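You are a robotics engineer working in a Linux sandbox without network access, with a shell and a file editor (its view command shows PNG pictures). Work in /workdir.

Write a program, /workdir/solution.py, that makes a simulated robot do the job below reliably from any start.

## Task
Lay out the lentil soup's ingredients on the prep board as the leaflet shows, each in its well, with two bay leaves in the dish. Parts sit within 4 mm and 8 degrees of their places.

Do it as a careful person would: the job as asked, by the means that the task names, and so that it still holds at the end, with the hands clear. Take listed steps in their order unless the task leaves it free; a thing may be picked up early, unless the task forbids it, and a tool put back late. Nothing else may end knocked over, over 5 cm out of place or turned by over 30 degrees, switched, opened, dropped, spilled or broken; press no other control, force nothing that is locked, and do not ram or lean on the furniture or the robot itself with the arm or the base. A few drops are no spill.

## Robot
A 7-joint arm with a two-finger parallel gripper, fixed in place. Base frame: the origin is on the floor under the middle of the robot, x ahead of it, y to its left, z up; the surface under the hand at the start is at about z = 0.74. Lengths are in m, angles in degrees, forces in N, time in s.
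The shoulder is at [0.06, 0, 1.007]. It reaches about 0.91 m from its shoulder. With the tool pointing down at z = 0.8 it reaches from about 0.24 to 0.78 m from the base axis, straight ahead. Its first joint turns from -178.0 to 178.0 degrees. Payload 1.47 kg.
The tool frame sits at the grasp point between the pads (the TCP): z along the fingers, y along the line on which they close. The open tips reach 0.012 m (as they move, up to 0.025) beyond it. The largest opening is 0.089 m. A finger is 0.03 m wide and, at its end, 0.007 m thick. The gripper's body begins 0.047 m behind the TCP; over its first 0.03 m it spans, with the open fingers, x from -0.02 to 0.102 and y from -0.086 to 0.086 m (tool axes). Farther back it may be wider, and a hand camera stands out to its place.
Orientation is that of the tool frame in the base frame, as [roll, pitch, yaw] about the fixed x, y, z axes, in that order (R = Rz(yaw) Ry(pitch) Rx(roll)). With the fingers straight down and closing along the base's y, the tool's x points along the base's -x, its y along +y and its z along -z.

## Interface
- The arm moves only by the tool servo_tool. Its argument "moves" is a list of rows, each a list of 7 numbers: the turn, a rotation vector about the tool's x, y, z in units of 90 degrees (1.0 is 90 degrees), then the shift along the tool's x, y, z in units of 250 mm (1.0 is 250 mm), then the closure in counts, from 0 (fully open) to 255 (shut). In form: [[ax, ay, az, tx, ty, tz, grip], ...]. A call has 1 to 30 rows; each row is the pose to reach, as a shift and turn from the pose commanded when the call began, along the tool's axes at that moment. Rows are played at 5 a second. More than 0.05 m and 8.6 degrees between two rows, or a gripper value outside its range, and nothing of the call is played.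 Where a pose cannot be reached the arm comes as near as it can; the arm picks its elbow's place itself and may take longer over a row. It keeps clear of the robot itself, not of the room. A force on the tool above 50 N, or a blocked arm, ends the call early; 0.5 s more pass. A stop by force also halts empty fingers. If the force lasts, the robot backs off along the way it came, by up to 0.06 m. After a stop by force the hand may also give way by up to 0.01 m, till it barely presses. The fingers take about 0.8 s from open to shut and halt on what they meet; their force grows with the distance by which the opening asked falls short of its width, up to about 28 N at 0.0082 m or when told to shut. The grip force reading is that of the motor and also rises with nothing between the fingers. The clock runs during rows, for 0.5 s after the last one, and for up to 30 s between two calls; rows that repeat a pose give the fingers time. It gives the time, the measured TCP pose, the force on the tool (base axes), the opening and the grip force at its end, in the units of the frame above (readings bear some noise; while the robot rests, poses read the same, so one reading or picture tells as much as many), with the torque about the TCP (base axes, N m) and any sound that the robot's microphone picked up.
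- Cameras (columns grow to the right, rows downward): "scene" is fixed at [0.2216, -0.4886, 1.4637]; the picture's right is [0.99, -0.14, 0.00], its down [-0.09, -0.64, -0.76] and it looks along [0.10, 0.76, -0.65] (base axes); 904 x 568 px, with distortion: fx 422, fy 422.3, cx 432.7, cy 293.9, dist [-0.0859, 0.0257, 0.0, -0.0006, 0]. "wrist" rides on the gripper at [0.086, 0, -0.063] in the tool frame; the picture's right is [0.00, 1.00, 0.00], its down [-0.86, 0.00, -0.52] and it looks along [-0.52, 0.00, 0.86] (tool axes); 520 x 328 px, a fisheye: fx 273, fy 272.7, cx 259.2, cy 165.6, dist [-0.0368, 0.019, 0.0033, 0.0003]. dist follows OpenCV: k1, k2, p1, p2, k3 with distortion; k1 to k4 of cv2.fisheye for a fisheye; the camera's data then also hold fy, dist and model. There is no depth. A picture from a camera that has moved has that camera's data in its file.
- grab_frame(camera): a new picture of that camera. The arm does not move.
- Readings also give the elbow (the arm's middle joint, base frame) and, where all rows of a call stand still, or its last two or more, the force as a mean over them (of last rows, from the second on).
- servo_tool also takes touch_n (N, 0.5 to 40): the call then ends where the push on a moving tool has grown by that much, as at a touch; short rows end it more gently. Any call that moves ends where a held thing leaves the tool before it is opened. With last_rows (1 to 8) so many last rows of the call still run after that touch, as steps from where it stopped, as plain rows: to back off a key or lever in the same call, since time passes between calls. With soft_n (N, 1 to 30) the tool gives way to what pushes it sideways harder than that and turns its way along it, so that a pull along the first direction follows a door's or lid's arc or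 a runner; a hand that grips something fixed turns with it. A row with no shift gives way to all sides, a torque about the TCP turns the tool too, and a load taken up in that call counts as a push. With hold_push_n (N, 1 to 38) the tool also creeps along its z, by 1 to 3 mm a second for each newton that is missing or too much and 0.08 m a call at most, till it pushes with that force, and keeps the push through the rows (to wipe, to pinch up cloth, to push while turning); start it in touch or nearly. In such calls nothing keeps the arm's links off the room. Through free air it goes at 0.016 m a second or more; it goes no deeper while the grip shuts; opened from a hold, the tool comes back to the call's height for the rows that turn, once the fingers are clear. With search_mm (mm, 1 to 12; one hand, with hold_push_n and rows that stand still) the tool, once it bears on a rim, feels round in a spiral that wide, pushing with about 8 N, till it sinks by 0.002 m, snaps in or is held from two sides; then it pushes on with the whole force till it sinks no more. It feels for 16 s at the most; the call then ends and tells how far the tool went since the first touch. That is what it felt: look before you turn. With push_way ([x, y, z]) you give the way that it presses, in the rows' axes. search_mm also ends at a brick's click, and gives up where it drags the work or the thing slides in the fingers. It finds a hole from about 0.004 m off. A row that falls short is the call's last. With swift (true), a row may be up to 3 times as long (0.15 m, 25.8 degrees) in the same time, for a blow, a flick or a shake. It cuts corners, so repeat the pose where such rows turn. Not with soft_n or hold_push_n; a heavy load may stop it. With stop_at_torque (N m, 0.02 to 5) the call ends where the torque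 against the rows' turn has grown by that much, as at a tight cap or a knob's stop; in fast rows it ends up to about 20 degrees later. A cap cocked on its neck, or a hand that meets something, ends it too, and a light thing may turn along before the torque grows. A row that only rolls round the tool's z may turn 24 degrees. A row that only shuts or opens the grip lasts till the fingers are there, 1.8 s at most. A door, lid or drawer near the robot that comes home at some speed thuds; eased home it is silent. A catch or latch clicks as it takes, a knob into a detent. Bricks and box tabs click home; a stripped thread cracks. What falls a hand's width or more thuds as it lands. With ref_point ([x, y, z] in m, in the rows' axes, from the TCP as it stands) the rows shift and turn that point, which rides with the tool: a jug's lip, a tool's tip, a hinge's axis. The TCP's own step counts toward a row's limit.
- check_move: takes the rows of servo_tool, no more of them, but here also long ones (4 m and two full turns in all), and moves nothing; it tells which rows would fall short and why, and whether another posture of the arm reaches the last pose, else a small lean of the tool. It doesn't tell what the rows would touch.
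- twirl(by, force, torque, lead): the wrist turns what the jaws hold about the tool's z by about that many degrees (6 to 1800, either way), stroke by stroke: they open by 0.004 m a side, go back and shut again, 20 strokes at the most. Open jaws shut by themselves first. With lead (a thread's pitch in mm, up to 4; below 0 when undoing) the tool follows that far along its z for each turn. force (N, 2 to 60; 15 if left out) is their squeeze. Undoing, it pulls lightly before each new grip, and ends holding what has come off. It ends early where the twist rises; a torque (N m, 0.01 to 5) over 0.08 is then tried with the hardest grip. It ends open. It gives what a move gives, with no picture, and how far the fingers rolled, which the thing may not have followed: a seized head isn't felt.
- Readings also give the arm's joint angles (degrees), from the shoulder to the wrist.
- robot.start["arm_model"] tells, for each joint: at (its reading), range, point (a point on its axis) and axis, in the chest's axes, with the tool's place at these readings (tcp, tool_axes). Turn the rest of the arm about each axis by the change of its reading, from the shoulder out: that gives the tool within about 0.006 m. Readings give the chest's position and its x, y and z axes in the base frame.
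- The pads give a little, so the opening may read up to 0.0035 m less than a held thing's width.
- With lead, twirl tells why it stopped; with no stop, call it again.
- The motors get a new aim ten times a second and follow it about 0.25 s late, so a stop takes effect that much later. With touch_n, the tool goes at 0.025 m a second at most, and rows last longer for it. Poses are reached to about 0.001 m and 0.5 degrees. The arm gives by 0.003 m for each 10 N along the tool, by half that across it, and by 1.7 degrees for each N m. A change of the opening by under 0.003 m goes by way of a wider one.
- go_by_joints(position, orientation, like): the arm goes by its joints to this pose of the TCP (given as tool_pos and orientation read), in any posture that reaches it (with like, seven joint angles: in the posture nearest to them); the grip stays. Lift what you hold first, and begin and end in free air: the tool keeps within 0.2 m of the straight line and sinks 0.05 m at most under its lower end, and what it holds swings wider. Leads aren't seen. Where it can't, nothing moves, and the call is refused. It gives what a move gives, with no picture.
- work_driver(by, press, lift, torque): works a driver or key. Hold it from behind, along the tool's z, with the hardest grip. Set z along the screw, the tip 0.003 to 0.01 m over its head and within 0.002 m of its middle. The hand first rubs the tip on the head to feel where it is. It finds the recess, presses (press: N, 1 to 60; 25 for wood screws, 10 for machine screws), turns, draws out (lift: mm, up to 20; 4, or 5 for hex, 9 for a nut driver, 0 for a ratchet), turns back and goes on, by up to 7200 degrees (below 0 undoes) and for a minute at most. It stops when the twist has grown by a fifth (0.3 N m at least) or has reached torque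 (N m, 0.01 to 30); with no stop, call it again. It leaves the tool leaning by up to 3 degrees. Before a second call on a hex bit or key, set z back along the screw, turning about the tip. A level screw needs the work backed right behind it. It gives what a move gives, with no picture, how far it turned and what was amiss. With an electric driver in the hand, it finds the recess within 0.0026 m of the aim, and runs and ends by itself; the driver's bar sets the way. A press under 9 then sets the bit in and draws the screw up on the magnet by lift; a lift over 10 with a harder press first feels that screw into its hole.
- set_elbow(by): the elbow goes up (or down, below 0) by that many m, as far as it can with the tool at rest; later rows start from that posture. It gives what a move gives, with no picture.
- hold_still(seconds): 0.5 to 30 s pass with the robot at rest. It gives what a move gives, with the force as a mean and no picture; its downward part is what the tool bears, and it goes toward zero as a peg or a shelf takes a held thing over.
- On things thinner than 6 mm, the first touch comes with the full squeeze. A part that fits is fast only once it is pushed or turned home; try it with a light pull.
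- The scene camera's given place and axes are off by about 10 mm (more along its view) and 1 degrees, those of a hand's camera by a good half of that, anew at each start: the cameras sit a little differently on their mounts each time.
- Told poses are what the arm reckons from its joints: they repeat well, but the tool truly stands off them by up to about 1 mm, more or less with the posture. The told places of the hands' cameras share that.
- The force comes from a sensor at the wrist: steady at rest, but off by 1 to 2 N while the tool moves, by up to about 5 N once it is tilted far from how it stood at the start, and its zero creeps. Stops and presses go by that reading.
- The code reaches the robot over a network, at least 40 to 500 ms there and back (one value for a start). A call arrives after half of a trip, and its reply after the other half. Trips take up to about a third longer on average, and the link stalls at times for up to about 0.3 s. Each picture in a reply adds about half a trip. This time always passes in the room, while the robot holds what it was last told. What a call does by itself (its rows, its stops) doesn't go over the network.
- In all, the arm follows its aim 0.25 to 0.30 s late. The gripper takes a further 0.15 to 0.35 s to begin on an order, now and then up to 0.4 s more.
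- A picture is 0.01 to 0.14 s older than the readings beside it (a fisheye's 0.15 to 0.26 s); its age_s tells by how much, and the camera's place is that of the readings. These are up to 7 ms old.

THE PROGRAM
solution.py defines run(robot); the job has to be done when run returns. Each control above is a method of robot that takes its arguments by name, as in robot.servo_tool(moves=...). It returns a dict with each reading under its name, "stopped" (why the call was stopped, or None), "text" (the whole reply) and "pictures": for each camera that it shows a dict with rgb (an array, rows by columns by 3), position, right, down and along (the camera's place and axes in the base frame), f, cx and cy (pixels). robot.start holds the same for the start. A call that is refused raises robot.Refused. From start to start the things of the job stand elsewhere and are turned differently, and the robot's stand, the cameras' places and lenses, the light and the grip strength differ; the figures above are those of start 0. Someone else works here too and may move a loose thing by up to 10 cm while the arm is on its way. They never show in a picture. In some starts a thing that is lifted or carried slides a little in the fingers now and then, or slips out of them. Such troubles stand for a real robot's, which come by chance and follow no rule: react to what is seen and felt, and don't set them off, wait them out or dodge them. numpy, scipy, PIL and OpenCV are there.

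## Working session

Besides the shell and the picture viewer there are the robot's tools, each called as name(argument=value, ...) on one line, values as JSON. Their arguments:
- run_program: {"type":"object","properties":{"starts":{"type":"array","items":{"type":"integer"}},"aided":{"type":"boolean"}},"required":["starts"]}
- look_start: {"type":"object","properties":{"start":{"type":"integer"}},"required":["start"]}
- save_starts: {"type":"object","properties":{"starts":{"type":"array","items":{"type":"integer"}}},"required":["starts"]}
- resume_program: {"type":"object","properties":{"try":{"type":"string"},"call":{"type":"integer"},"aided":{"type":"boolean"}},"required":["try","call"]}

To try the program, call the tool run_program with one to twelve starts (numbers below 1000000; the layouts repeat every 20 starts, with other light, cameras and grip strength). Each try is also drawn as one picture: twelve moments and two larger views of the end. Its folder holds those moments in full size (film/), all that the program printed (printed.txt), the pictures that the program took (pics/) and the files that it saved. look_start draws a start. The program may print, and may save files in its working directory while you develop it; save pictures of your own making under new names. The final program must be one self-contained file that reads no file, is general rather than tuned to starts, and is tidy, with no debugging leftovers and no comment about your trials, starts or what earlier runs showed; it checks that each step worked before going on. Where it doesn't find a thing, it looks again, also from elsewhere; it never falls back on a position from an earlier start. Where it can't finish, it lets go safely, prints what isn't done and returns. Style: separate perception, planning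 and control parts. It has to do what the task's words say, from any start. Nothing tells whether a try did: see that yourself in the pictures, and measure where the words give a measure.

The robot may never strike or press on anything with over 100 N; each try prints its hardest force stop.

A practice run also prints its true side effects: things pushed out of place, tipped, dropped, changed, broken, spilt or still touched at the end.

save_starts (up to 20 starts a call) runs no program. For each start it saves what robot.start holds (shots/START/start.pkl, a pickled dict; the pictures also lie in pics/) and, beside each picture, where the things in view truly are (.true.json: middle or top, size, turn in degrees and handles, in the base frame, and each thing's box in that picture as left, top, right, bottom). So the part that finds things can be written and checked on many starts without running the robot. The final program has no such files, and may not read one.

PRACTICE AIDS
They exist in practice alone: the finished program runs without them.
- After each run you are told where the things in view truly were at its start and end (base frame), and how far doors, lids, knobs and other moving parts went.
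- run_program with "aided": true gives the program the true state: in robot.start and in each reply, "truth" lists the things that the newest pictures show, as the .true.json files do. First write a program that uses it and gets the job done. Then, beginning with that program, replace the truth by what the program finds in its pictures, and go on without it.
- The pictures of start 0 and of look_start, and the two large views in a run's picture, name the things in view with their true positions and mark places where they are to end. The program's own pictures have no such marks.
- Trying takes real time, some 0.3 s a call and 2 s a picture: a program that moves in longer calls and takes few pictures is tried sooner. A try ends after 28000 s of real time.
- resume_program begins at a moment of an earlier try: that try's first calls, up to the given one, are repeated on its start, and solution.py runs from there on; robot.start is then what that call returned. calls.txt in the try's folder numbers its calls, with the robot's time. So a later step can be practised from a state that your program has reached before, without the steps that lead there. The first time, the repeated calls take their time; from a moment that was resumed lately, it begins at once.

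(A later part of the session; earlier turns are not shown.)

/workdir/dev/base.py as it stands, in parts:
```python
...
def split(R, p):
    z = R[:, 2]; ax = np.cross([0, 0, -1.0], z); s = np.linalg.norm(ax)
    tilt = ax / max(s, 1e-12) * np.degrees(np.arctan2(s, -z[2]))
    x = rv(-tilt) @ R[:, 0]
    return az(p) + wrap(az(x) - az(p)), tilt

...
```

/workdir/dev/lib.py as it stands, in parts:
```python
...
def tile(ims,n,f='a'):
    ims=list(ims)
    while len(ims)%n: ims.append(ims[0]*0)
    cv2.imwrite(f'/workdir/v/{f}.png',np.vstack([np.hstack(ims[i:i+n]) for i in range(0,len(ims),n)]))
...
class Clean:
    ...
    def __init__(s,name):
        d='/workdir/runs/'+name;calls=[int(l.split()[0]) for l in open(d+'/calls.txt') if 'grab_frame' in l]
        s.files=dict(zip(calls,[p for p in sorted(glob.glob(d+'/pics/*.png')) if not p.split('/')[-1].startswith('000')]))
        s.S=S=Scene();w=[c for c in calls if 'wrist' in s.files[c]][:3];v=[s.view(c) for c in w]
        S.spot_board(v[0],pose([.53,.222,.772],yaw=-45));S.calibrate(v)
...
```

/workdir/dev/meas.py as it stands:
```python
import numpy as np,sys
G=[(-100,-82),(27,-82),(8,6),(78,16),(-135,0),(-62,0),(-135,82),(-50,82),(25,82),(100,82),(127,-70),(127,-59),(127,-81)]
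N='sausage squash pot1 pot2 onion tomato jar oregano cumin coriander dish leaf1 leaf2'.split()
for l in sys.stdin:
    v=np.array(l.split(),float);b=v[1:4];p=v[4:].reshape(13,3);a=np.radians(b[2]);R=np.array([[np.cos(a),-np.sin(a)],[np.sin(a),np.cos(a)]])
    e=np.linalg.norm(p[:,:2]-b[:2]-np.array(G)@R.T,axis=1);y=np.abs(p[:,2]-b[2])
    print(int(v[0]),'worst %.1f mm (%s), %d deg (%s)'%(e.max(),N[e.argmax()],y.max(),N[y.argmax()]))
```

run_program(starts=[230,231,232,233,234,235,236,237,238,239])

```text
start 230: the program ran to its end; ended at 752 s after 314 calls; force stops 0; side effects: none; picture: runs/041_start230/film.png
truly, at the start (base frame, m): prep board middle [0.538, 0.221, 0.762], turned -45.0 degrees; sausage link middle [0.208, 0.449, 0.766], turned 41.0 degrees; squash quarter middle [0.424, 0.489, 0.772], turned -37.0 degrees; baby potato middle [0.228, 0.371, 0.772], turned 25.0 degrees; baby potato middle [0.303, 0.332, 0.772], turned 60.0 degrees; pearl onion middle [0.331, 0.566, 0.778], turned -25.0 degrees; salad tomato middle [0.332, 0.432, 0.774], turned -45.0 degrees; lentil jar middle [0.797, 0.119, 0.795], turned -45.0 degrees; oregano tin middle [0.84, -0.036, 0.771], turned -45.0 degrees; cumin tin middle [0.723, 0.059, 0.771], turned -45.0 degrees; coriander tin middle [0.864, 0.06, 0.771], turned -45.0 degrees; herb dish middle [0.654, -0.035, 0.766], turned -45.0 degrees; fresh bay leaf middle [0.72, -0.121, 0.787], turned -50.0 degrees; fresh bay leaf middle [0.748, -0.15, 0.787], turned -49.0 degrees
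truly, at the end (base frame, m): prep board middle [0.538, 0.221, 0.762], turned -45.0 degrees; sausage link middle [0.412, 0.234, 0.774], turned -45.0 degrees; squash quarter middle [0.5, 0.144, 0.78], turned -45.0 degrees; baby potato middle [0.548, 0.219, 0.78], turned -45.0 degrees; baby potato middle [0.605, 0.177, 0.78], turned -46.0 degrees; pearl onion middle [0.443, 0.317, 0.786], turned -45.0 degrees; salad tomato middle [0.495, 0.264, 0.782], turned -44.0 degrees; lentil jar middle [0.501, 0.374, 0.803], turned -46.0 degrees; oregano tin middle [0.56, 0.314, 0.779], turned -44.0 degrees; cumin tin middle [0.614, 0.261, 0.779], turned -46.0 degrees; coriander tin middle [0.668, 0.209, 0.779], turned -44.0 degrees; herb dish middle [0.579, 0.082, 0.774], turned -44.0 degrees; fresh bay leaf middle [0.587, 0.088, 0.766], turned -45.0 degrees; fresh bay leaf middle [0.572, 0.073, 0.766], turned -47.0 degrees; slate board middle [0.538, 0.221, 0.759], turned -45.0 degrees; recipe leaflet middle [0.768, 0.42, 0.873], turned -47.0 degrees
All parts are in their places.

start 231: the program ran to its end; ended at 775 s after 317 calls; force stops 0; side effects: none; picture: runs/041_start231/film.png
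truly, at the start (base frame, m): prep board middle [0.528, 0.222, 0.762], turned -45.0 degrees; sausage link middle [0.199, 0.452, 0.766], turned 41.0 degrees; squash quarter middle [0.415, 0.491, 0.772], turned -37.0 degrees; baby potato middle [0.219, 0.374, 0.772], turned 25.0 degrees; baby potato middle [0.293, 0.334, 0.772], turned 60.0 degrees; pearl onion middle [0.323, 0.568, 0.778], turned -25.0 degrees; salad tomato middle [0.323, 0.434, 0.774], turned -45.0 degrees; lentil jar middle [0.786, 0.119, 0.795], turned -45.0 degrees; oregano tin middle [0.829, -0.036, 0.771], turned -45.0 degrees; cumin tin middle [0.712, 0.059, 0.771], turned -45.0 degrees; coriander tin middle [0.853, 0.059, 0.771], turned -45.0 degrees; herb dish middle [0.643, -0.034, 0.766], turned -45.0 degrees; fresh bay leaf middle [0.708, -0.121, 0.787], turned -50.0 degrees; fresh bay leaf middle [0.736, -0.15, 0.787], turned -50.0 degrees; slate board middle [0.528, 0.222, 0.759], turned -45.0 degrees
truly, at the end (base frame, m): prep board middle [0.528, 0.222, 0.762], turned -45.0 degrees; sausage link middle [0.403, 0.235, 0.774], turned -45.0 degrees; squash quarter middle [0.489, 0.145, 0.78], turned -45.0 degrees; baby potato middle [0.538, 0.221, 0.78], turned -45.0 degrees; baby potato middle [0.595, 0.179, 0.78], turned -44.0 degrees; pearl onion middle [0.433, 0.317, 0.786], turned -45.0 degrees; salad tomato middle [0.484, 0.266, 0.782], turned -45.0 degrees; lentil jar middle [0.491, 0.375, 0.803], turned -44.0 degrees; oregano tin middle [0.55, 0.315, 0.779], turned -45.0 degrees; cumin tin middle [0.604, 0.263, 0.779], turned -45.0 degrees; coriander tin middle [0.657, 0.208, 0.779], turned -45.0 degrees; herb dish middle [0.568, 0.082, 0.774], turned -45.0 degrees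; fresh bay leaf middle [0.577, 0.089, 0.766], turned -45.0 degrees; fresh bay leaf middle [0.56, 0.074, 0.766], turned -45.0 degrees; slate board middle [0.528, 0.222, 0.759], turned -45.0 degrees; recipe leaflet middle [0.705, 0.471, 0.873], turned -47.0 degrees
All parts are in their places.

start 232: the program ran to its end; ended at 784 s after 310 calls; force stops 0; side effects: none; picture: runs/041_start232/film.png
truly, at the start (base frame, m): prep board middle [0.528, 0.222, 0.762], turned -45.0 degrees; sausage link middle [0.199, 0.452, 0.766], turned 41.0 degrees; squash quarter middle [0.415, 0.491, 0.772], turned -37.0 degrees; baby potato middle [0.219, 0.374, 0.772], turned 25.0 degrees; baby potato middle [0.293, 0.334, 0.772], turned 60.0 degrees; pearl onion middle [0.323, 0.568, 0.778], turned -25.0 degrees; salad tomato middle [0.323, 0.434, 0.774], turned -45.0 degrees; lentil jar middle [0.786, 0.119, 0.795], turned -45.0 degrees; oregano tin middle [0.829, -0.036, 0.771], turned -45.0 degrees; cumin tin middle [0.712, 0.059, 0.771], turned -45.0 degrees; coriander tin middle [0.853, 0.059, 0.771], turned -45.0 degrees; herb dish middle [0.643, -0.034, 0.766], turned -45.0 degrees; fresh bay leaf middle [0.708, -0.121, 0.787], turned -50.0 degrees; fresh bay leaf middle [0.736, -0.15, 0.787], turned -50.0 degrees
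truly, at the end (base frame, m): prep board middle [0.528, 0.222, 0.762], turned -45.0 degrees; sausage link middle [0.402, 0.234, 0.774], turned -45.0 degrees; squash quarter middle [0.489, 0.144, 0.78], turned -46.0 degrees; baby potato middle [0.538, 0.221, 0.78], turned -47.0 degrees; baby potato middle [0.594, 0.178, 0.78], turned -45.0 degrees; pearl onion middle [0.433, 0.318, 0.786], turned -45.0 degrees; salad tomato middle [0.484, 0.265, 0.782], turned -45.0 degrees; lentil jar middle [0.49, 0.376, 0.803], turned -46.0 degrees; oregano tin middle [0.55, 0.314, 0.779], turned -45.0 degrees; cumin tin middle [0.603, 0.262, 0.779], turned -46.0 degrees; coriander tin middle [0.657, 0.21, 0.779], turned -46.0 degrees; herb dish middle [0.568, 0.082, 0.774], turned -45.0 degrees; fresh bay leaf middle [0.576, 0.089, 0.766], turned -46.0 degrees; fresh bay leaf middle [0.559, 0.075, 0.766], turned -50.0 degrees; slate board middle [0.528, 0.222, 0.759], turned -45.0 degrees; recipe leaflet middle [0.747, 0.44, 0.873], turned -48.0 degrees
All parts are in their places.

start 233: the program ran to its end; ended at 785 s after 345 calls; force stops 0; side effects: none; picture: runs/041_start233/film.png
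truly, at the start (base frame, m): prep board middle [0.528, 0.222, 0.762], turned -45.0 degrees; sausage link middle [0.199, 0.452, 0.766], turned 41.0 degrees; squash quarter middle [0.415, 0.491, 0.772], turned -37.0 degrees; baby potato middle [0.219, 0.374, 0.772], turned 25.0 degrees; baby potato middle [0.293, 0.334, 0.772], turned 60.0 degrees; pearl onion middle [0.323, 0.568, 0.778], turned -25.0 degrees; salad tomato middle [0.323, 0.434, 0.774], turned -45.0 degrees; lentil jar middle [0.786, 0.119, 0.795], turned -45.0 degrees; oregano tin middle [0.829, -0.036, 0.771], turned -45.0 degrees; cumin tin middle [0.712, 0.059, 0.771], turned -45.0 degrees; coriander tin middle [0.853, 0.059, 0.771], turned -45.0 degrees; herb dish middle [0.643, -0.034, 0.766], turned -45.0 degrees; fresh bay leaf middle [0.708, -0.121, 0.787], turned -50.0 degrees; fresh bay leaf middle [0.736, -0.15, 0.787], turned -50.0 degrees; slate board middle [0.528, 0.222, 0.759], turned -45.0 degrees
truly, at the end (base frame, m): prep board middle [0.528, 0.222, 0.762], turned -45.0 degrees; sausage link middle [0.402, 0.235, 0.774], turned -45.0 degrees; squash quarter middle [0.489, 0.144, 0.78], turned -46.0 degrees; baby potato middle [0.538, 0.22, 0.78], turned -44.0 degrees; baby potato middle [0.595, 0.178, 0.78], turned -46.0 degrees; pearl onion middle [0.432, 0.318, 0.786], turned -46.0 degrees; salad tomato middle [0.484, 0.266, 0.782], turned -45.0 degrees; lentil jar middle [0.491, 0.375, 0.803], turned -45.0 degrees; oregano tin middle [0.55, 0.315, 0.779], turned -45.0 degrees; cumin tin middle [0.604, 0.262, 0.779], turned -45.0 degrees; coriander tin middle [0.658, 0.209, 0.779], turned -45.0 degrees; herb dish middle [0.569, 0.083, 0.774], turned -45.0 degrees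; fresh bay leaf middle [0.577, 0.089, 0.766], turned -48.0 degrees; fresh bay leaf middle [0.561, 0.075, 0.766], turned -45.0 degrees; slate board middle [0.528, 0.222, 0.759], turned -45.0 degrees; recipe leaflet middle [0.721, 0.465, 0.873], turned -48.0 degrees
All parts are in their places.

start 234: the program ran to its end; ended at 708 s after 314 calls; force stops 0; side effects: none; picture: runs/041_start234/film.png
truly, at the start (base frame, m): prep board middle [0.528, 0.222, 0.762], turned -45.0 degrees; sausage link middle [0.199, 0.452, 0.766], turned 41.0 degrees; squash quarter middle [0.415, 0.491, 0.772], turned -37.0 degrees; baby potato middle [0.219, 0.374, 0.772], turned 25.0 degrees; baby potato middle [0.293, 0.334, 0.772], turned 60.0 degrees; pearl onion middle [0.323, 0.568, 0.778], turned -25.0 degrees; salad tomato middle [0.323, 0.434, 0.774], turned -45.0 degrees; lentil jar middle [0.786, 0.119, 0.795], turned -45.0 degrees; oregano tin middle [0.829, -0.036, 0.771], turned -45.0 degrees; cumin tin middle [0.712, 0.059, 0.771], turned -45.0 degrees; coriander tin middle [0.853, 0.059, 0.771], turned -45.0 degrees; herb dish middle [0.643, -0.034, 0.766], turned -45.0 degrees; fresh bay leaf middle [0.708, -0.121, 0.787], turned -50.0 degrees; fresh bay leaf middle [0.736, -0.15, 0.787], turned -50.0 degrees; slate board middle [0.528, 0.222, 0.759], turned -45.0 degrees; paprika tin middle [0.772, 0.013, 0.771], turned -45.0 degrees
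truly, at the end (base frame, m): prep board middle [0.528, 0.222, 0.762], turned -45.0 degrees; sausage link middle [0.401, 0.236, 0.774], turned -45.0 degrees; squash quarter middle [0.489, 0.144, 0.78], turned -44.0 degrees; baby potato middle [0.538, 0.221, 0.78], turned -46.0 degrees; baby potato middle [0.594, 0.179, 0.78], turned -46.0 degrees; pearl onion middle [0.433, 0.319, 0.786], turned -45.0 degrees; salad tomato middle [0.484, 0.267, 0.782], turned -45.0 degrees; lentil jar middle [0.491, 0.376, 0.803], turned -45.0 degrees; oregano tin middle [0.552, 0.315, 0.779], turned -43.0 degrees; cumin tin middle [0.604, 0.262, 0.779], turned -45.0 degrees; coriander tin middle [0.658, 0.209, 0.779], turned -45.0 degrees; herb dish middle [0.569, 0.082, 0.774], turned -44.0 degrees; fresh bay leaf middle [0.576, 0.088, 0.766], turned -44.0 degrees; fresh bay leaf middle [0.56, 0.074, 0.766], turned -46.0 degrees; slate board middle [0.528, 0.222, 0.759], turned -45.0 degrees; recipe leaflet middle [0.75, 0.431, 0.873], turned -43.0 degrees
All parts are in their places.

start 235: the program ran to its end; ended at 797 s after 351 calls; force stops 0; side effects: none; picture: runs/041_start235/film.png
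truly, at the start (base frame, m): prep board middle [0.543, 0.224, 0.762], turned -45.0 degrees; sausage link middle [0.213, 0.454, 0.766], turned 41.0 degrees; squash quarter middle [0.429, 0.493, 0.772], turned -37.0 degrees; baby potato middle [0.233, 0.376, 0.772], turned 25.0 degrees; baby potato middle [0.307, 0.336, 0.772], turned 60.0 degrees; pearl onion middle [0.337, 0.57, 0.778], turned -25.0 degrees; salad tomato middle [0.337, 0.436, 0.774], turned -45.0 degrees; lentil jar middle [0.801, 0.122, 0.795], turned -45.0 degrees; oregano tin middle [0.844, -0.033, 0.771], turned -45.0 degrees; cumin tin middle [0.727, 0.062, 0.771], turned -45.0 degrees; coriander tin middle [0.868, 0.062, 0.771], turned -45.0 degrees; herb dish middle [0.658, -0.032, 0.766], turned -45.0 degrees; fresh bay leaf middle [0.723, -0.118, 0.787], turned -50.0 degrees; fresh bay leaf middle [0.751, -0.147, 0.787], turned -49.0 degrees; slate board middle [0.543, 0.224, 0.759], turned -45.0 degrees; recipe leaflet middle [0.743, 0.437, 0.873], turned -45.0 degrees
truly, at the end (base frame, m): prep board middle [0.543, 0.224, 0.762], turned -45.0 degrees; sausage link middle [0.416, 0.238, 0.774], turned -44.0 degrees; squash quarter middle [0.503, 0.147, 0.78], turned -45.0 degrees; baby potato middle [0.553, 0.223, 0.78], turned -46.0 degrees; baby potato middle [0.609, 0.183, 0.78], turned -45.0 degrees; pearl onion middle [0.447, 0.319, 0.786], turned -45.0 degrees; salad tomato middle [0.498, 0.268, 0.782], turned -45.0 degrees; lentil jar middle [0.506, 0.378, 0.803], turned -45.0 degrees; oregano tin middle [0.566, 0.318, 0.779], turned -45.0 degrees; cumin tin middle [0.618, 0.265, 0.779], turned -45.0 degrees; coriander tin middle [0.671, 0.212, 0.779], turned -44.0 degrees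; herb dish middle [0.583, 0.085, 0.774], turned -43.0 degrees; fresh bay leaf middle [0.589, 0.093, 0.766], turned -46.0 degrees; fresh bay leaf middle [0.574, 0.077, 0.766], turned -45.0 degrees; slate board middle [0.543, 0.224, 0.759], turned -45.0 degrees; recipe leaflet middle [0.743, 0.437, 0.873], turned -45.0 degrees
All parts are in their places.

start 236: the program ran to its end; ended at 734 s after 316 calls; force stops 0; side effects: none; picture: runs/041_start236/film.png
truly, at the start (base frame, m): prep board middle [0.528, 0.222, 0.762], turned -45.0 degrees; sausage link middle [0.199, 0.452, 0.766], turned 41.0 degrees; squash quarter middle [0.415, 0.491, 0.772], turned -37.0 degrees; baby potato middle [0.219, 0.374, 0.772], turned 25.0 degrees; baby potato middle [0.293, 0.334, 0.772], turned 60.0 degrees; pearl onion middle [0.323, 0.568, 0.778], turned -25.0 degrees; salad tomato middle [0.323, 0.434, 0.774], turned -45.0 degrees; lentil jar middle [0.786, 0.119, 0.795], turned -45.0 degrees; oregano tin middle [0.829, -0.036, 0.771], turned -45.0 degrees; cumin tin middle [0.712, 0.059, 0.771], turned -45.0 degrees; coriander tin middle [0.853, 0.059, 0.771], turned -45.0 degrees; herb dish middle [0.643, -0.034, 0.766], turned -45.0 degrees; fresh bay leaf middle [0.708, -0.121, 0.787], turned -50.0 degrees; fresh bay leaf middle [0.736, -0.15, 0.787], turned -50.0 degrees; slate board middle [0.528, 0.222, 0.759], turned -45.0 degrees
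truly, at the end (base frame, m): prep board middle [0.528, 0.222, 0.762], turned -45.0 degrees; sausage link middle [0.401, 0.235, 0.774], turned -45.0 degrees; squash quarter middle [0.489, 0.144, 0.78], turned -45.0 degrees; baby potato middle [0.539, 0.221, 0.78], turned -45.0 degrees; baby potato middle [0.594, 0.177, 0.78], turned -46.0 degrees; pearl onion middle [0.434, 0.318, 0.786], turned -45.0 degrees; salad tomato middle [0.485, 0.266, 0.782], turned -45.0 degrees; lentil jar middle [0.491, 0.375, 0.803], turned -44.0 degrees; oregano tin middle [0.55, 0.314, 0.779], turned -45.0 degrees; cumin tin middle [0.604, 0.261, 0.779], turned -44.0 degrees; coriander tin middle [0.657, 0.209, 0.779], turned -45.0 degrees; herb dish middle [0.568, 0.082, 0.774], turned -46.0 degrees; fresh bay leaf middle [0.576, 0.089, 0.766], turned -48.0 degrees; fresh bay leaf middle [0.561, 0.074, 0.766], turned -48.0 degrees; slate board middle [0.528, 0.222, 0.759], turned -45.0 degrees; paprika tin middle [0.772, 0.013, 0.771], turned -45.0 degrees
All parts are in their places.

start 237: the program ran to its end; ended at 755 s after 310 calls; force stops 0; side effects: none; picture: runs/041_start237/film.png
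truly, at the start (base frame, m): prep board middle [0.528, 0.222, 0.762], turned -45.0 degrees; sausage link middle [0.199, 0.452, 0.766], turned 41.0 degrees; squash quarter middle [0.415, 0.491, 0.772], turned -37.0 degrees; baby potato middle [0.219, 0.374, 0.772], turned 25.0 degrees; baby potato middle [0.293, 0.334, 0.772], turned 60.0 degrees; pearl onion middle [0.323, 0.568, 0.778], turned -25.0 degrees; salad tomato middle [0.323, 0.434, 0.774], turned -45.0 degrees; lentil jar middle [0.786, 0.119, 0.795], turned -45.0 degrees; oregano tin middle [0.829, -0.036, 0.771], turned -45.0 degrees; cumin tin middle [0.712, 0.059, 0.771], turned -45.0 degrees; coriander tin middle [0.853, 0.059, 0.771], turned -45.0 degrees; herb dish middle [0.643, -0.034, 0.766], turned -45.0 degrees; fresh bay leaf middle [0.708, -0.121, 0.787], turned -50.0 degrees; fresh bay leaf middle [0.736, -0.15, 0.787], turned -50.0 degrees; slate board middle [0.528, 0.222, 0.759], turned -45.0 degrees
truly, at the end (base frame, m): prep board middle [0.528, 0.222, 0.762], turned -45.0 degrees; sausage link middle [0.401, 0.235, 0.774], turned -45.0 degrees; squash quarter middle [0.489, 0.144, 0.78], turned -45.0 degrees; baby potato middle [0.538, 0.221, 0.78], turned -46.0 degrees; baby potato middle [0.595, 0.178, 0.78], turned -46.0 degrees; pearl onion middle [0.433, 0.317, 0.786], turned -45.0 degrees; salad tomato middle [0.484, 0.267, 0.782], turned -45.0 degrees; lentil jar middle [0.49, 0.376, 0.803], turned -45.0 degrees; oregano tin middle [0.551, 0.315, 0.779], turned -45.0 degrees; cumin tin middle [0.604, 0.262, 0.779], turned -45.0 degrees; coriander tin middle [0.657, 0.209, 0.779], turned -45.0 degrees; herb dish middle [0.568, 0.083, 0.774], turned -46.0 degrees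; fresh bay leaf middle [0.577, 0.09, 0.766], turned -47.0 degrees; fresh bay leaf middle [0.56, 0.075, 0.766], turned -46.0 degrees; slate board middle [0.528, 0.222, 0.759], turned -45.0 degrees; recipe leaflet middle [0.776, 0.399, 0.873], turned -43.0 degrees
All parts are in their places.

start 238: the program ran to its end; ended at 750 s after 308 calls; force stops 0; side effects: none; picture: runs/041_start238/film.png
truly, at the start (base frame, m): prep board middle [0.528, 0.222, 0.762], turned -45.0 degrees; sausage link middle [0.199, 0.452, 0.766], turned 41.0 degrees; squash quarter middle [0.415, 0.491, 0.772], turned -37.0 degrees; baby potato middle [0.219, 0.374, 0.772], turned 25.0 degrees; baby potato middle [0.293, 0.334, 0.772], turned 60.0 degrees; pearl onion middle [0.323, 0.568, 0.778], turned -25.0 degrees; salad tomato middle [0.323, 0.434, 0.774], turned -45.0 degrees; lentil jar middle [0.786, 0.119, 0.795], turned -45.0 degrees; oregano tin middle [0.829, -0.036, 0.771], turned -45.0 degrees; cumin tin middle [0.712, 0.059, 0.771], turned -45.0 degrees; coriander tin middle [0.853, 0.059, 0.771], turned -45.0 degrees; herb dish middle [0.643, -0.034, 0.766], turned -45.0 degrees; fresh bay leaf middle [0.708, -0.121, 0.787], turned -50.0 degrees; fresh bay leaf middle [0.736, -0.15, 0.787], turned -50.0 degrees; slate board middle [0.528, 0.222, 0.759], turned -45.0 degrees
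truly, at the end (base frame, m): prep board middle [0.528, 0.222, 0.762], turned -45.0 degrees; sausage link middle [0.4, 0.236, 0.774], turned -45.0 degrees; squash quarter middle [0.489, 0.146, 0.78], turned -45.0 degrees; baby potato middle [0.538, 0.221, 0.78], turned -45.0 degrees; baby potato middle [0.594, 0.178, 0.78], turned -45.0 degrees; pearl onion middle [0.433, 0.318, 0.786], turned -46.0 degrees; salad tomato middle [0.485, 0.267, 0.782], turned -45.0 degrees; lentil jar middle [0.491, 0.376, 0.803], turned -45.0 degrees; oregano tin middle [0.551, 0.315, 0.779], turned -44.0 degrees; cumin tin middle [0.604, 0.262, 0.779], turned -46.0 degrees; coriander tin middle [0.657, 0.21, 0.779], turned -43.0 degrees; herb dish middle [0.569, 0.083, 0.774], turned -45.0 degrees; fresh bay leaf middle [0.577, 0.089, 0.766], turned -45.0 degrees; fresh bay leaf middle [0.561, 0.074, 0.766], turned -47.0 degrees; slate board middle [0.528, 0.222, 0.759], turned -45.0 degrees; recipe leaflet middle [0.76, 0.418, 0.873], turned -46.0 degrees
All parts are in their places.

start 239: the program ran to its end; ended at 918 s after 377 calls; force stops 0; side effects: none; picture: runs/041_start239/film.png
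truly, at the start (base frame, m): prep board middle [0.528, 0.222, 0.762], turned -45.0 degrees; sausage link middle [0.199, 0.452, 0.766], turned 41.0 degrees; squash quarter middle [0.415, 0.491, 0.772], turned -37.0 degrees; baby potato middle [0.219, 0.374, 0.772], turned 25.0 degrees; baby potato middle [0.293, 0.334, 0.772], turned 60.0 degrees; pearl onion middle [0.323, 0.568, 0.778], turned -25.0 degrees; salad tomato middle [0.323, 0.434, 0.774], turned -45.0 degrees; lentil jar middle [0.786, 0.119, 0.795], turned -45.0 degrees; oregano tin middle [0.829, -0.036, 0.771], turned -45.0 degrees; cumin tin middle [0.712, 0.059, 0.771], turned -45.0 degrees; coriander tin middle [0.853, 0.059, 0.771], turned -45.0 degrees; herb dish middle [0.643, -0.034, 0.766], turned -45.0 degrees; fresh bay leaf middle [0.708, -0.121, 0.787], turned -50.0 degrees; fresh bay leaf middle [0.736, -0.15, 0.787], turned -50.0 degrees
truly, at the end (base frame, m): prep board middle [0.528, 0.222, 0.762], turned -45.0 degrees; sausage link middle [0.402, 0.236, 0.774], turned -45.0 degrees; squash quarter middle [0.488, 0.145, 0.78], turned -45.0 degrees; baby potato middle [0.539, 0.22, 0.78], turned -46.0 degrees; baby potato middle [0.595, 0.178, 0.78], turned -45.0 degrees; pearl onion middle [0.435, 0.318, 0.786], turned -46.0 degrees; salad tomato middle [0.484, 0.265, 0.782], turned -45.0 degrees; lentil jar middle [0.491, 0.375, 0.803], turned -46.0 degrees; oregano tin middle [0.551, 0.315, 0.779], turned -45.0 degrees; cumin tin middle [0.605, 0.262, 0.779], turned -45.0 degrees; coriander tin middle [0.657, 0.209, 0.779], turned -45.0 degrees; herb dish middle [0.569, 0.082, 0.774], turned -46.0 degrees; fresh bay leaf middle [0.576, 0.089, 0.766], turned -45.0 degrees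; fresh bay leaf middle [0.561, 0.074, 0.766], turned -46.0 degrees; slate board middle [0.528, 0.222, 0.759], turned -45.0 degrees; paprika tin middle [0.667, 0.078, 0.771], turned 8.0 degrees
All parts are in their places.
```

```bash
cd /workdir && cmp solution.py dev/clean_v4.py && echo same && python3 dev/meas.py <<'EOF'
230 538 221 -45 412 234 -45 500 144 -45 548 219 -45 605 177 -46 443 317 -45 495 264 -44 501 374 -46 560 314 -44 614 261 -46 668 209 -44 579 82 -44 587 88 -45 572 73 -47
231 528 222 -45 403 235 -45 489 145 -45 538 221 -45 595 179 -44 433 317 -45 484 266 -45 491 375 -44 550 315 -45 604 263 -45 657 208 -45 568 82 -45 577 89 -45 560 74 -45
232 528 222 -45 402 234 -45 489 144 -46 538 221 -47 594 178 -45 433 318 -45 484 265 -45 490 376 -46 550 314 -45 603 262 -46 657 210 -46 568 82 -45 576 89 -46 559 75 -50
233 528 222 -45 402 235 -45 489 144 -46 538 220 -44 595 178 -46 432 318 -46 484 266 -45 491 375 -45 550 315 -45 604 262 -45 658 209 -45 569 83 -45 577 89 -48 561 75 -45
234 528 222 -45 401 236 -45 489 144 -44 538 221 -46 594 179 -46 433 319 -45 484 267 -45 491 376 -45 552 315 -43 604 262 -45 658 209 -45 569 82 -44 576 88 -44 560 74 -46
235 543 224 -45 416 238 -44 503 147 -45 553 223 -46 609 183 -45 447 319 -45 498 268 -45 506 378 -45 566 318 -45 618 265 -45 671 212 -44 583 85 -43 589 93 -46 574 77 -45
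236 528 222 -45 401 235 -45 489 144 -45 539 221 -45 594 177 -46 434 318 -45 485 266 -45 491 375 -44 550 314 -45 604 261 -44 657 209 -45 568 82 -46 576 89 -48 561 74 -48
237 528 222 -45 401 235 -45 489 144 -45 538 221 -46 595 178 -46 433 317 -45 484 267 -45 490 376 -45 551 315 -45 604 262 -45 657 209 -45 568 83 -46 577 90 -47 560 75 -46
238 528 222 -45 400 236 -45 489 146 -45 538 221 -45 594 178 -45 433 318 -46 485 267 -45 491 376 -45 551 315 -44 604 262 -46 657 210 -43 569 83 -45 577 89 -45 561 74 -47
239 528 222 -45 402 236 -45 488 145 -45 539 220 -46 595 178 -45 435 318 -46 484 265 -45 491 375 -46 551 315 -45 605 262 -45 657 209 -45 569 82 -46 576 89 -45 561 74 -46
EOF
ls runs/041_start239 runs/041_start239/film; ls runs/041_start239/pics | grep png | wc -l; head -3 runs/041_start239/calls.txt | cut -c1-300; cat runs/041_start239/printed.txt
```

```text
same
230 worst 2.7 mm (sausage), 2 deg (leaf2)
231 worst 3.7 mm (sausage), 1 deg (pot2)
232 worst 2.8 mm (sausage), 5 deg (leaf2)
233 worst 2.7 mm (sausage), 3 deg (leaf1)
234 worst 2.5 mm (leaf1), 2 deg (oregano)
235 worst 2.9 mm (pot2), 2 deg (dish)
236 worst 1.7 mm (sausage), 3 deg (leaf1)
237 worst 1.7 mm (sausage), 2 deg (leaf1)
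238 worst 1.7 mm (leaf1), 2 deg (coriander)
239 worst 3.0 mm (sausage), 1 deg (pot1)
runs/041_start239:
calls.txt
film
film.png
pics
printed.txt
solution.py

runs/041_start239/film:
00_0s.png
01_20s.png
02_84s.png
03_117s.png
04_153s.png
05_209s.png
06_281s.png
07_352s.png
08_451s.png
09_564s.png
10_754s.png
11_918s.png
105
1 0.1 s grab_frame
2 4.6 s go_by_joints
3 5.9 s servo_tool
All parts are in their places.
```

View /workdir/runs/041_start239/film.png

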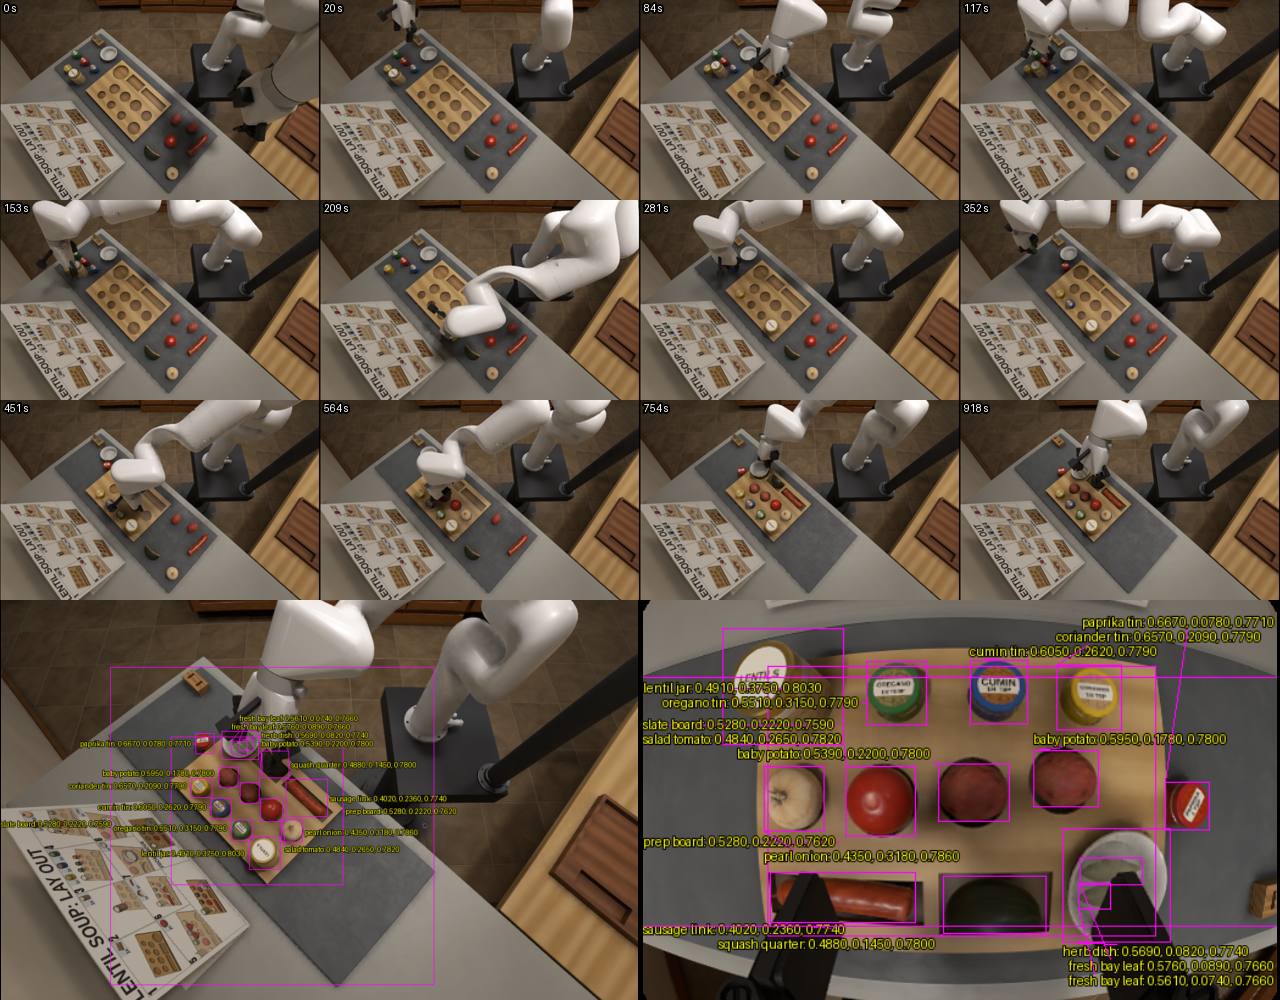

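```bash
cd /workdir && awk '$2>60 && $2<380' runs/041_start239/calls.txt | awk '{printf "%s:%s:%s  ", $1,$2,substr($4,1,5)} END{print ""}'; cd dev && cat > t56.py <<'EOF'
from lib import *
d='/workdir/runs/041_start239'
rows=[l.split() for l in open(d+'/calls.txt') if 'grab_frame' in l]
files=[p for p in sorted(glob.glob(d+'/pics/*.png')) if not p.split('/')[-1].startswith('000')]
ims=[]
for r,f in zip(rows,files):
    t=float(r[1])
    if 'wrist' in f and 60<t<365:
        im=cv2.imread(f);im=(np.clip(im/230,0,1)**.8*255).astype(np.uint8);im=cv2.resize(im,None,fx=.62,fy=.62,interpolation=cv2.INTER_AREA)
        cv2.putText(im,f'{r[0]} {t:.0f}s',(4,14),0,.5,(0,255,255));ims.append(im)
print(len(ims));tile(ims[:20],5,'a');tile(ims[20:],5,'b')
EOF
python3 t56.py
```

```text
13:61.4:servo  14:61.5:grab_  15:67.0:servo  16:67.2:grab_  17:74.3:servo  18:74.5:grab_  19:78.8:servo  20:79.0:grab_  21:84.0:servo  22:84.2:grab_  23:87.0:servo  24:90.6:go_by  25:91.9:servo  26:95.2:servo  27:95.4:grab_  28:100.5:servo  29:100.7:grab_  30:104.5:servo  31:104.7:grab_  32:109.2:servo  33:109.4:grab_  34:112.3:servo  35:112.4:grab_  36:116.7:servo  37:116.9:grab_  38:120.5:servo  39:120.7:grab_  40:127.4:servo  41:127.5:grab_  42:135.1:servo  43:135.3:grab_  44:139.8:servo  45:139.9:grab_  46:143.8:servo  47:143.9:grab_  48:147.8:servo  49:148.0:grab_  50:152.5:servo  51:152.7:grab_  52:154.3:servo  53:156.6:servo  54:158.0:servo  55:159.8:servo  56:159.9:grab_  57:164.2:servo  58:164.4:grab_  59:168.8:servo  60:169.0:grab_  61:171.1:servo  62:174.6:servo  63:174.8:grab_  64:177.0:servo  65:178.2:hold_  66:179.7:servo  67:197.8:servo  68:197.9:grab_  69:199.4:servo  70:200.8:servo  71:202.1:servo  72:205.6:servo  73:206.9:servo  74:209.0:servo  75:210.3:servo  76:212.1:servo  77:212.3:grab_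  78:216.8:servo  79:216.9:grab_  80:223.5:servo  81:223.6:grab_  82:225.4:servo  83:228.7:servo  84:230.0:servo  85:231.3:servo  86:231.5:grab_  87:233.5:servo  88:234.6:hold_  89:236.2:servo  90:247.4:servo  91:247.6:grab_  92:249.0:servo  93:250.5:servo  94:254.0:servo  95:255.3:servo  96:257.6:servo  97:258.9:servo  98:260.9:servo  99:261.1:grab_  100:265.6:servo  101:265.7:grab_  102:270.3:servo  103:270.5:grab_  104:272.3:servo  105:275.6:servo  106:275.8:grab_  107:278.2:servo  108:279.3:hold_  109:280.9:servo  110:292.5:servo  111:292.7:grab_  112:294.1:servo  113:295.7:servo  114:297.0:servo  115:300.4:servo  116:301.9:servo  117:304.2:servo  118:305.5:servo  119:307.0:servo  120:307.2:grab_  121:311.8:servo  122:311.9:grab_  123:317.9:servo  124:318.1:grab_  125:319.9:servo  126:321.2:servo  127:322.6:servo  128:325.9:servo  129:326.0:grab_  130:328.3:servo  131:329.4:hold_  132:331.0:servo  133:339.9:servo  134:342.0:servo  135:352.0:servo  136:356.0:servo  137:357.3:servo  138:359.4:servo  139:360.7:servo  140:362.3:servo  141:362.5:grab_  142:366.8:servo  143:366.9:grab_  144:373.1:servo  145:373.3:grab_  146:375.1:servo  147:378.4:servo  148:378.6:grab_  
38
```

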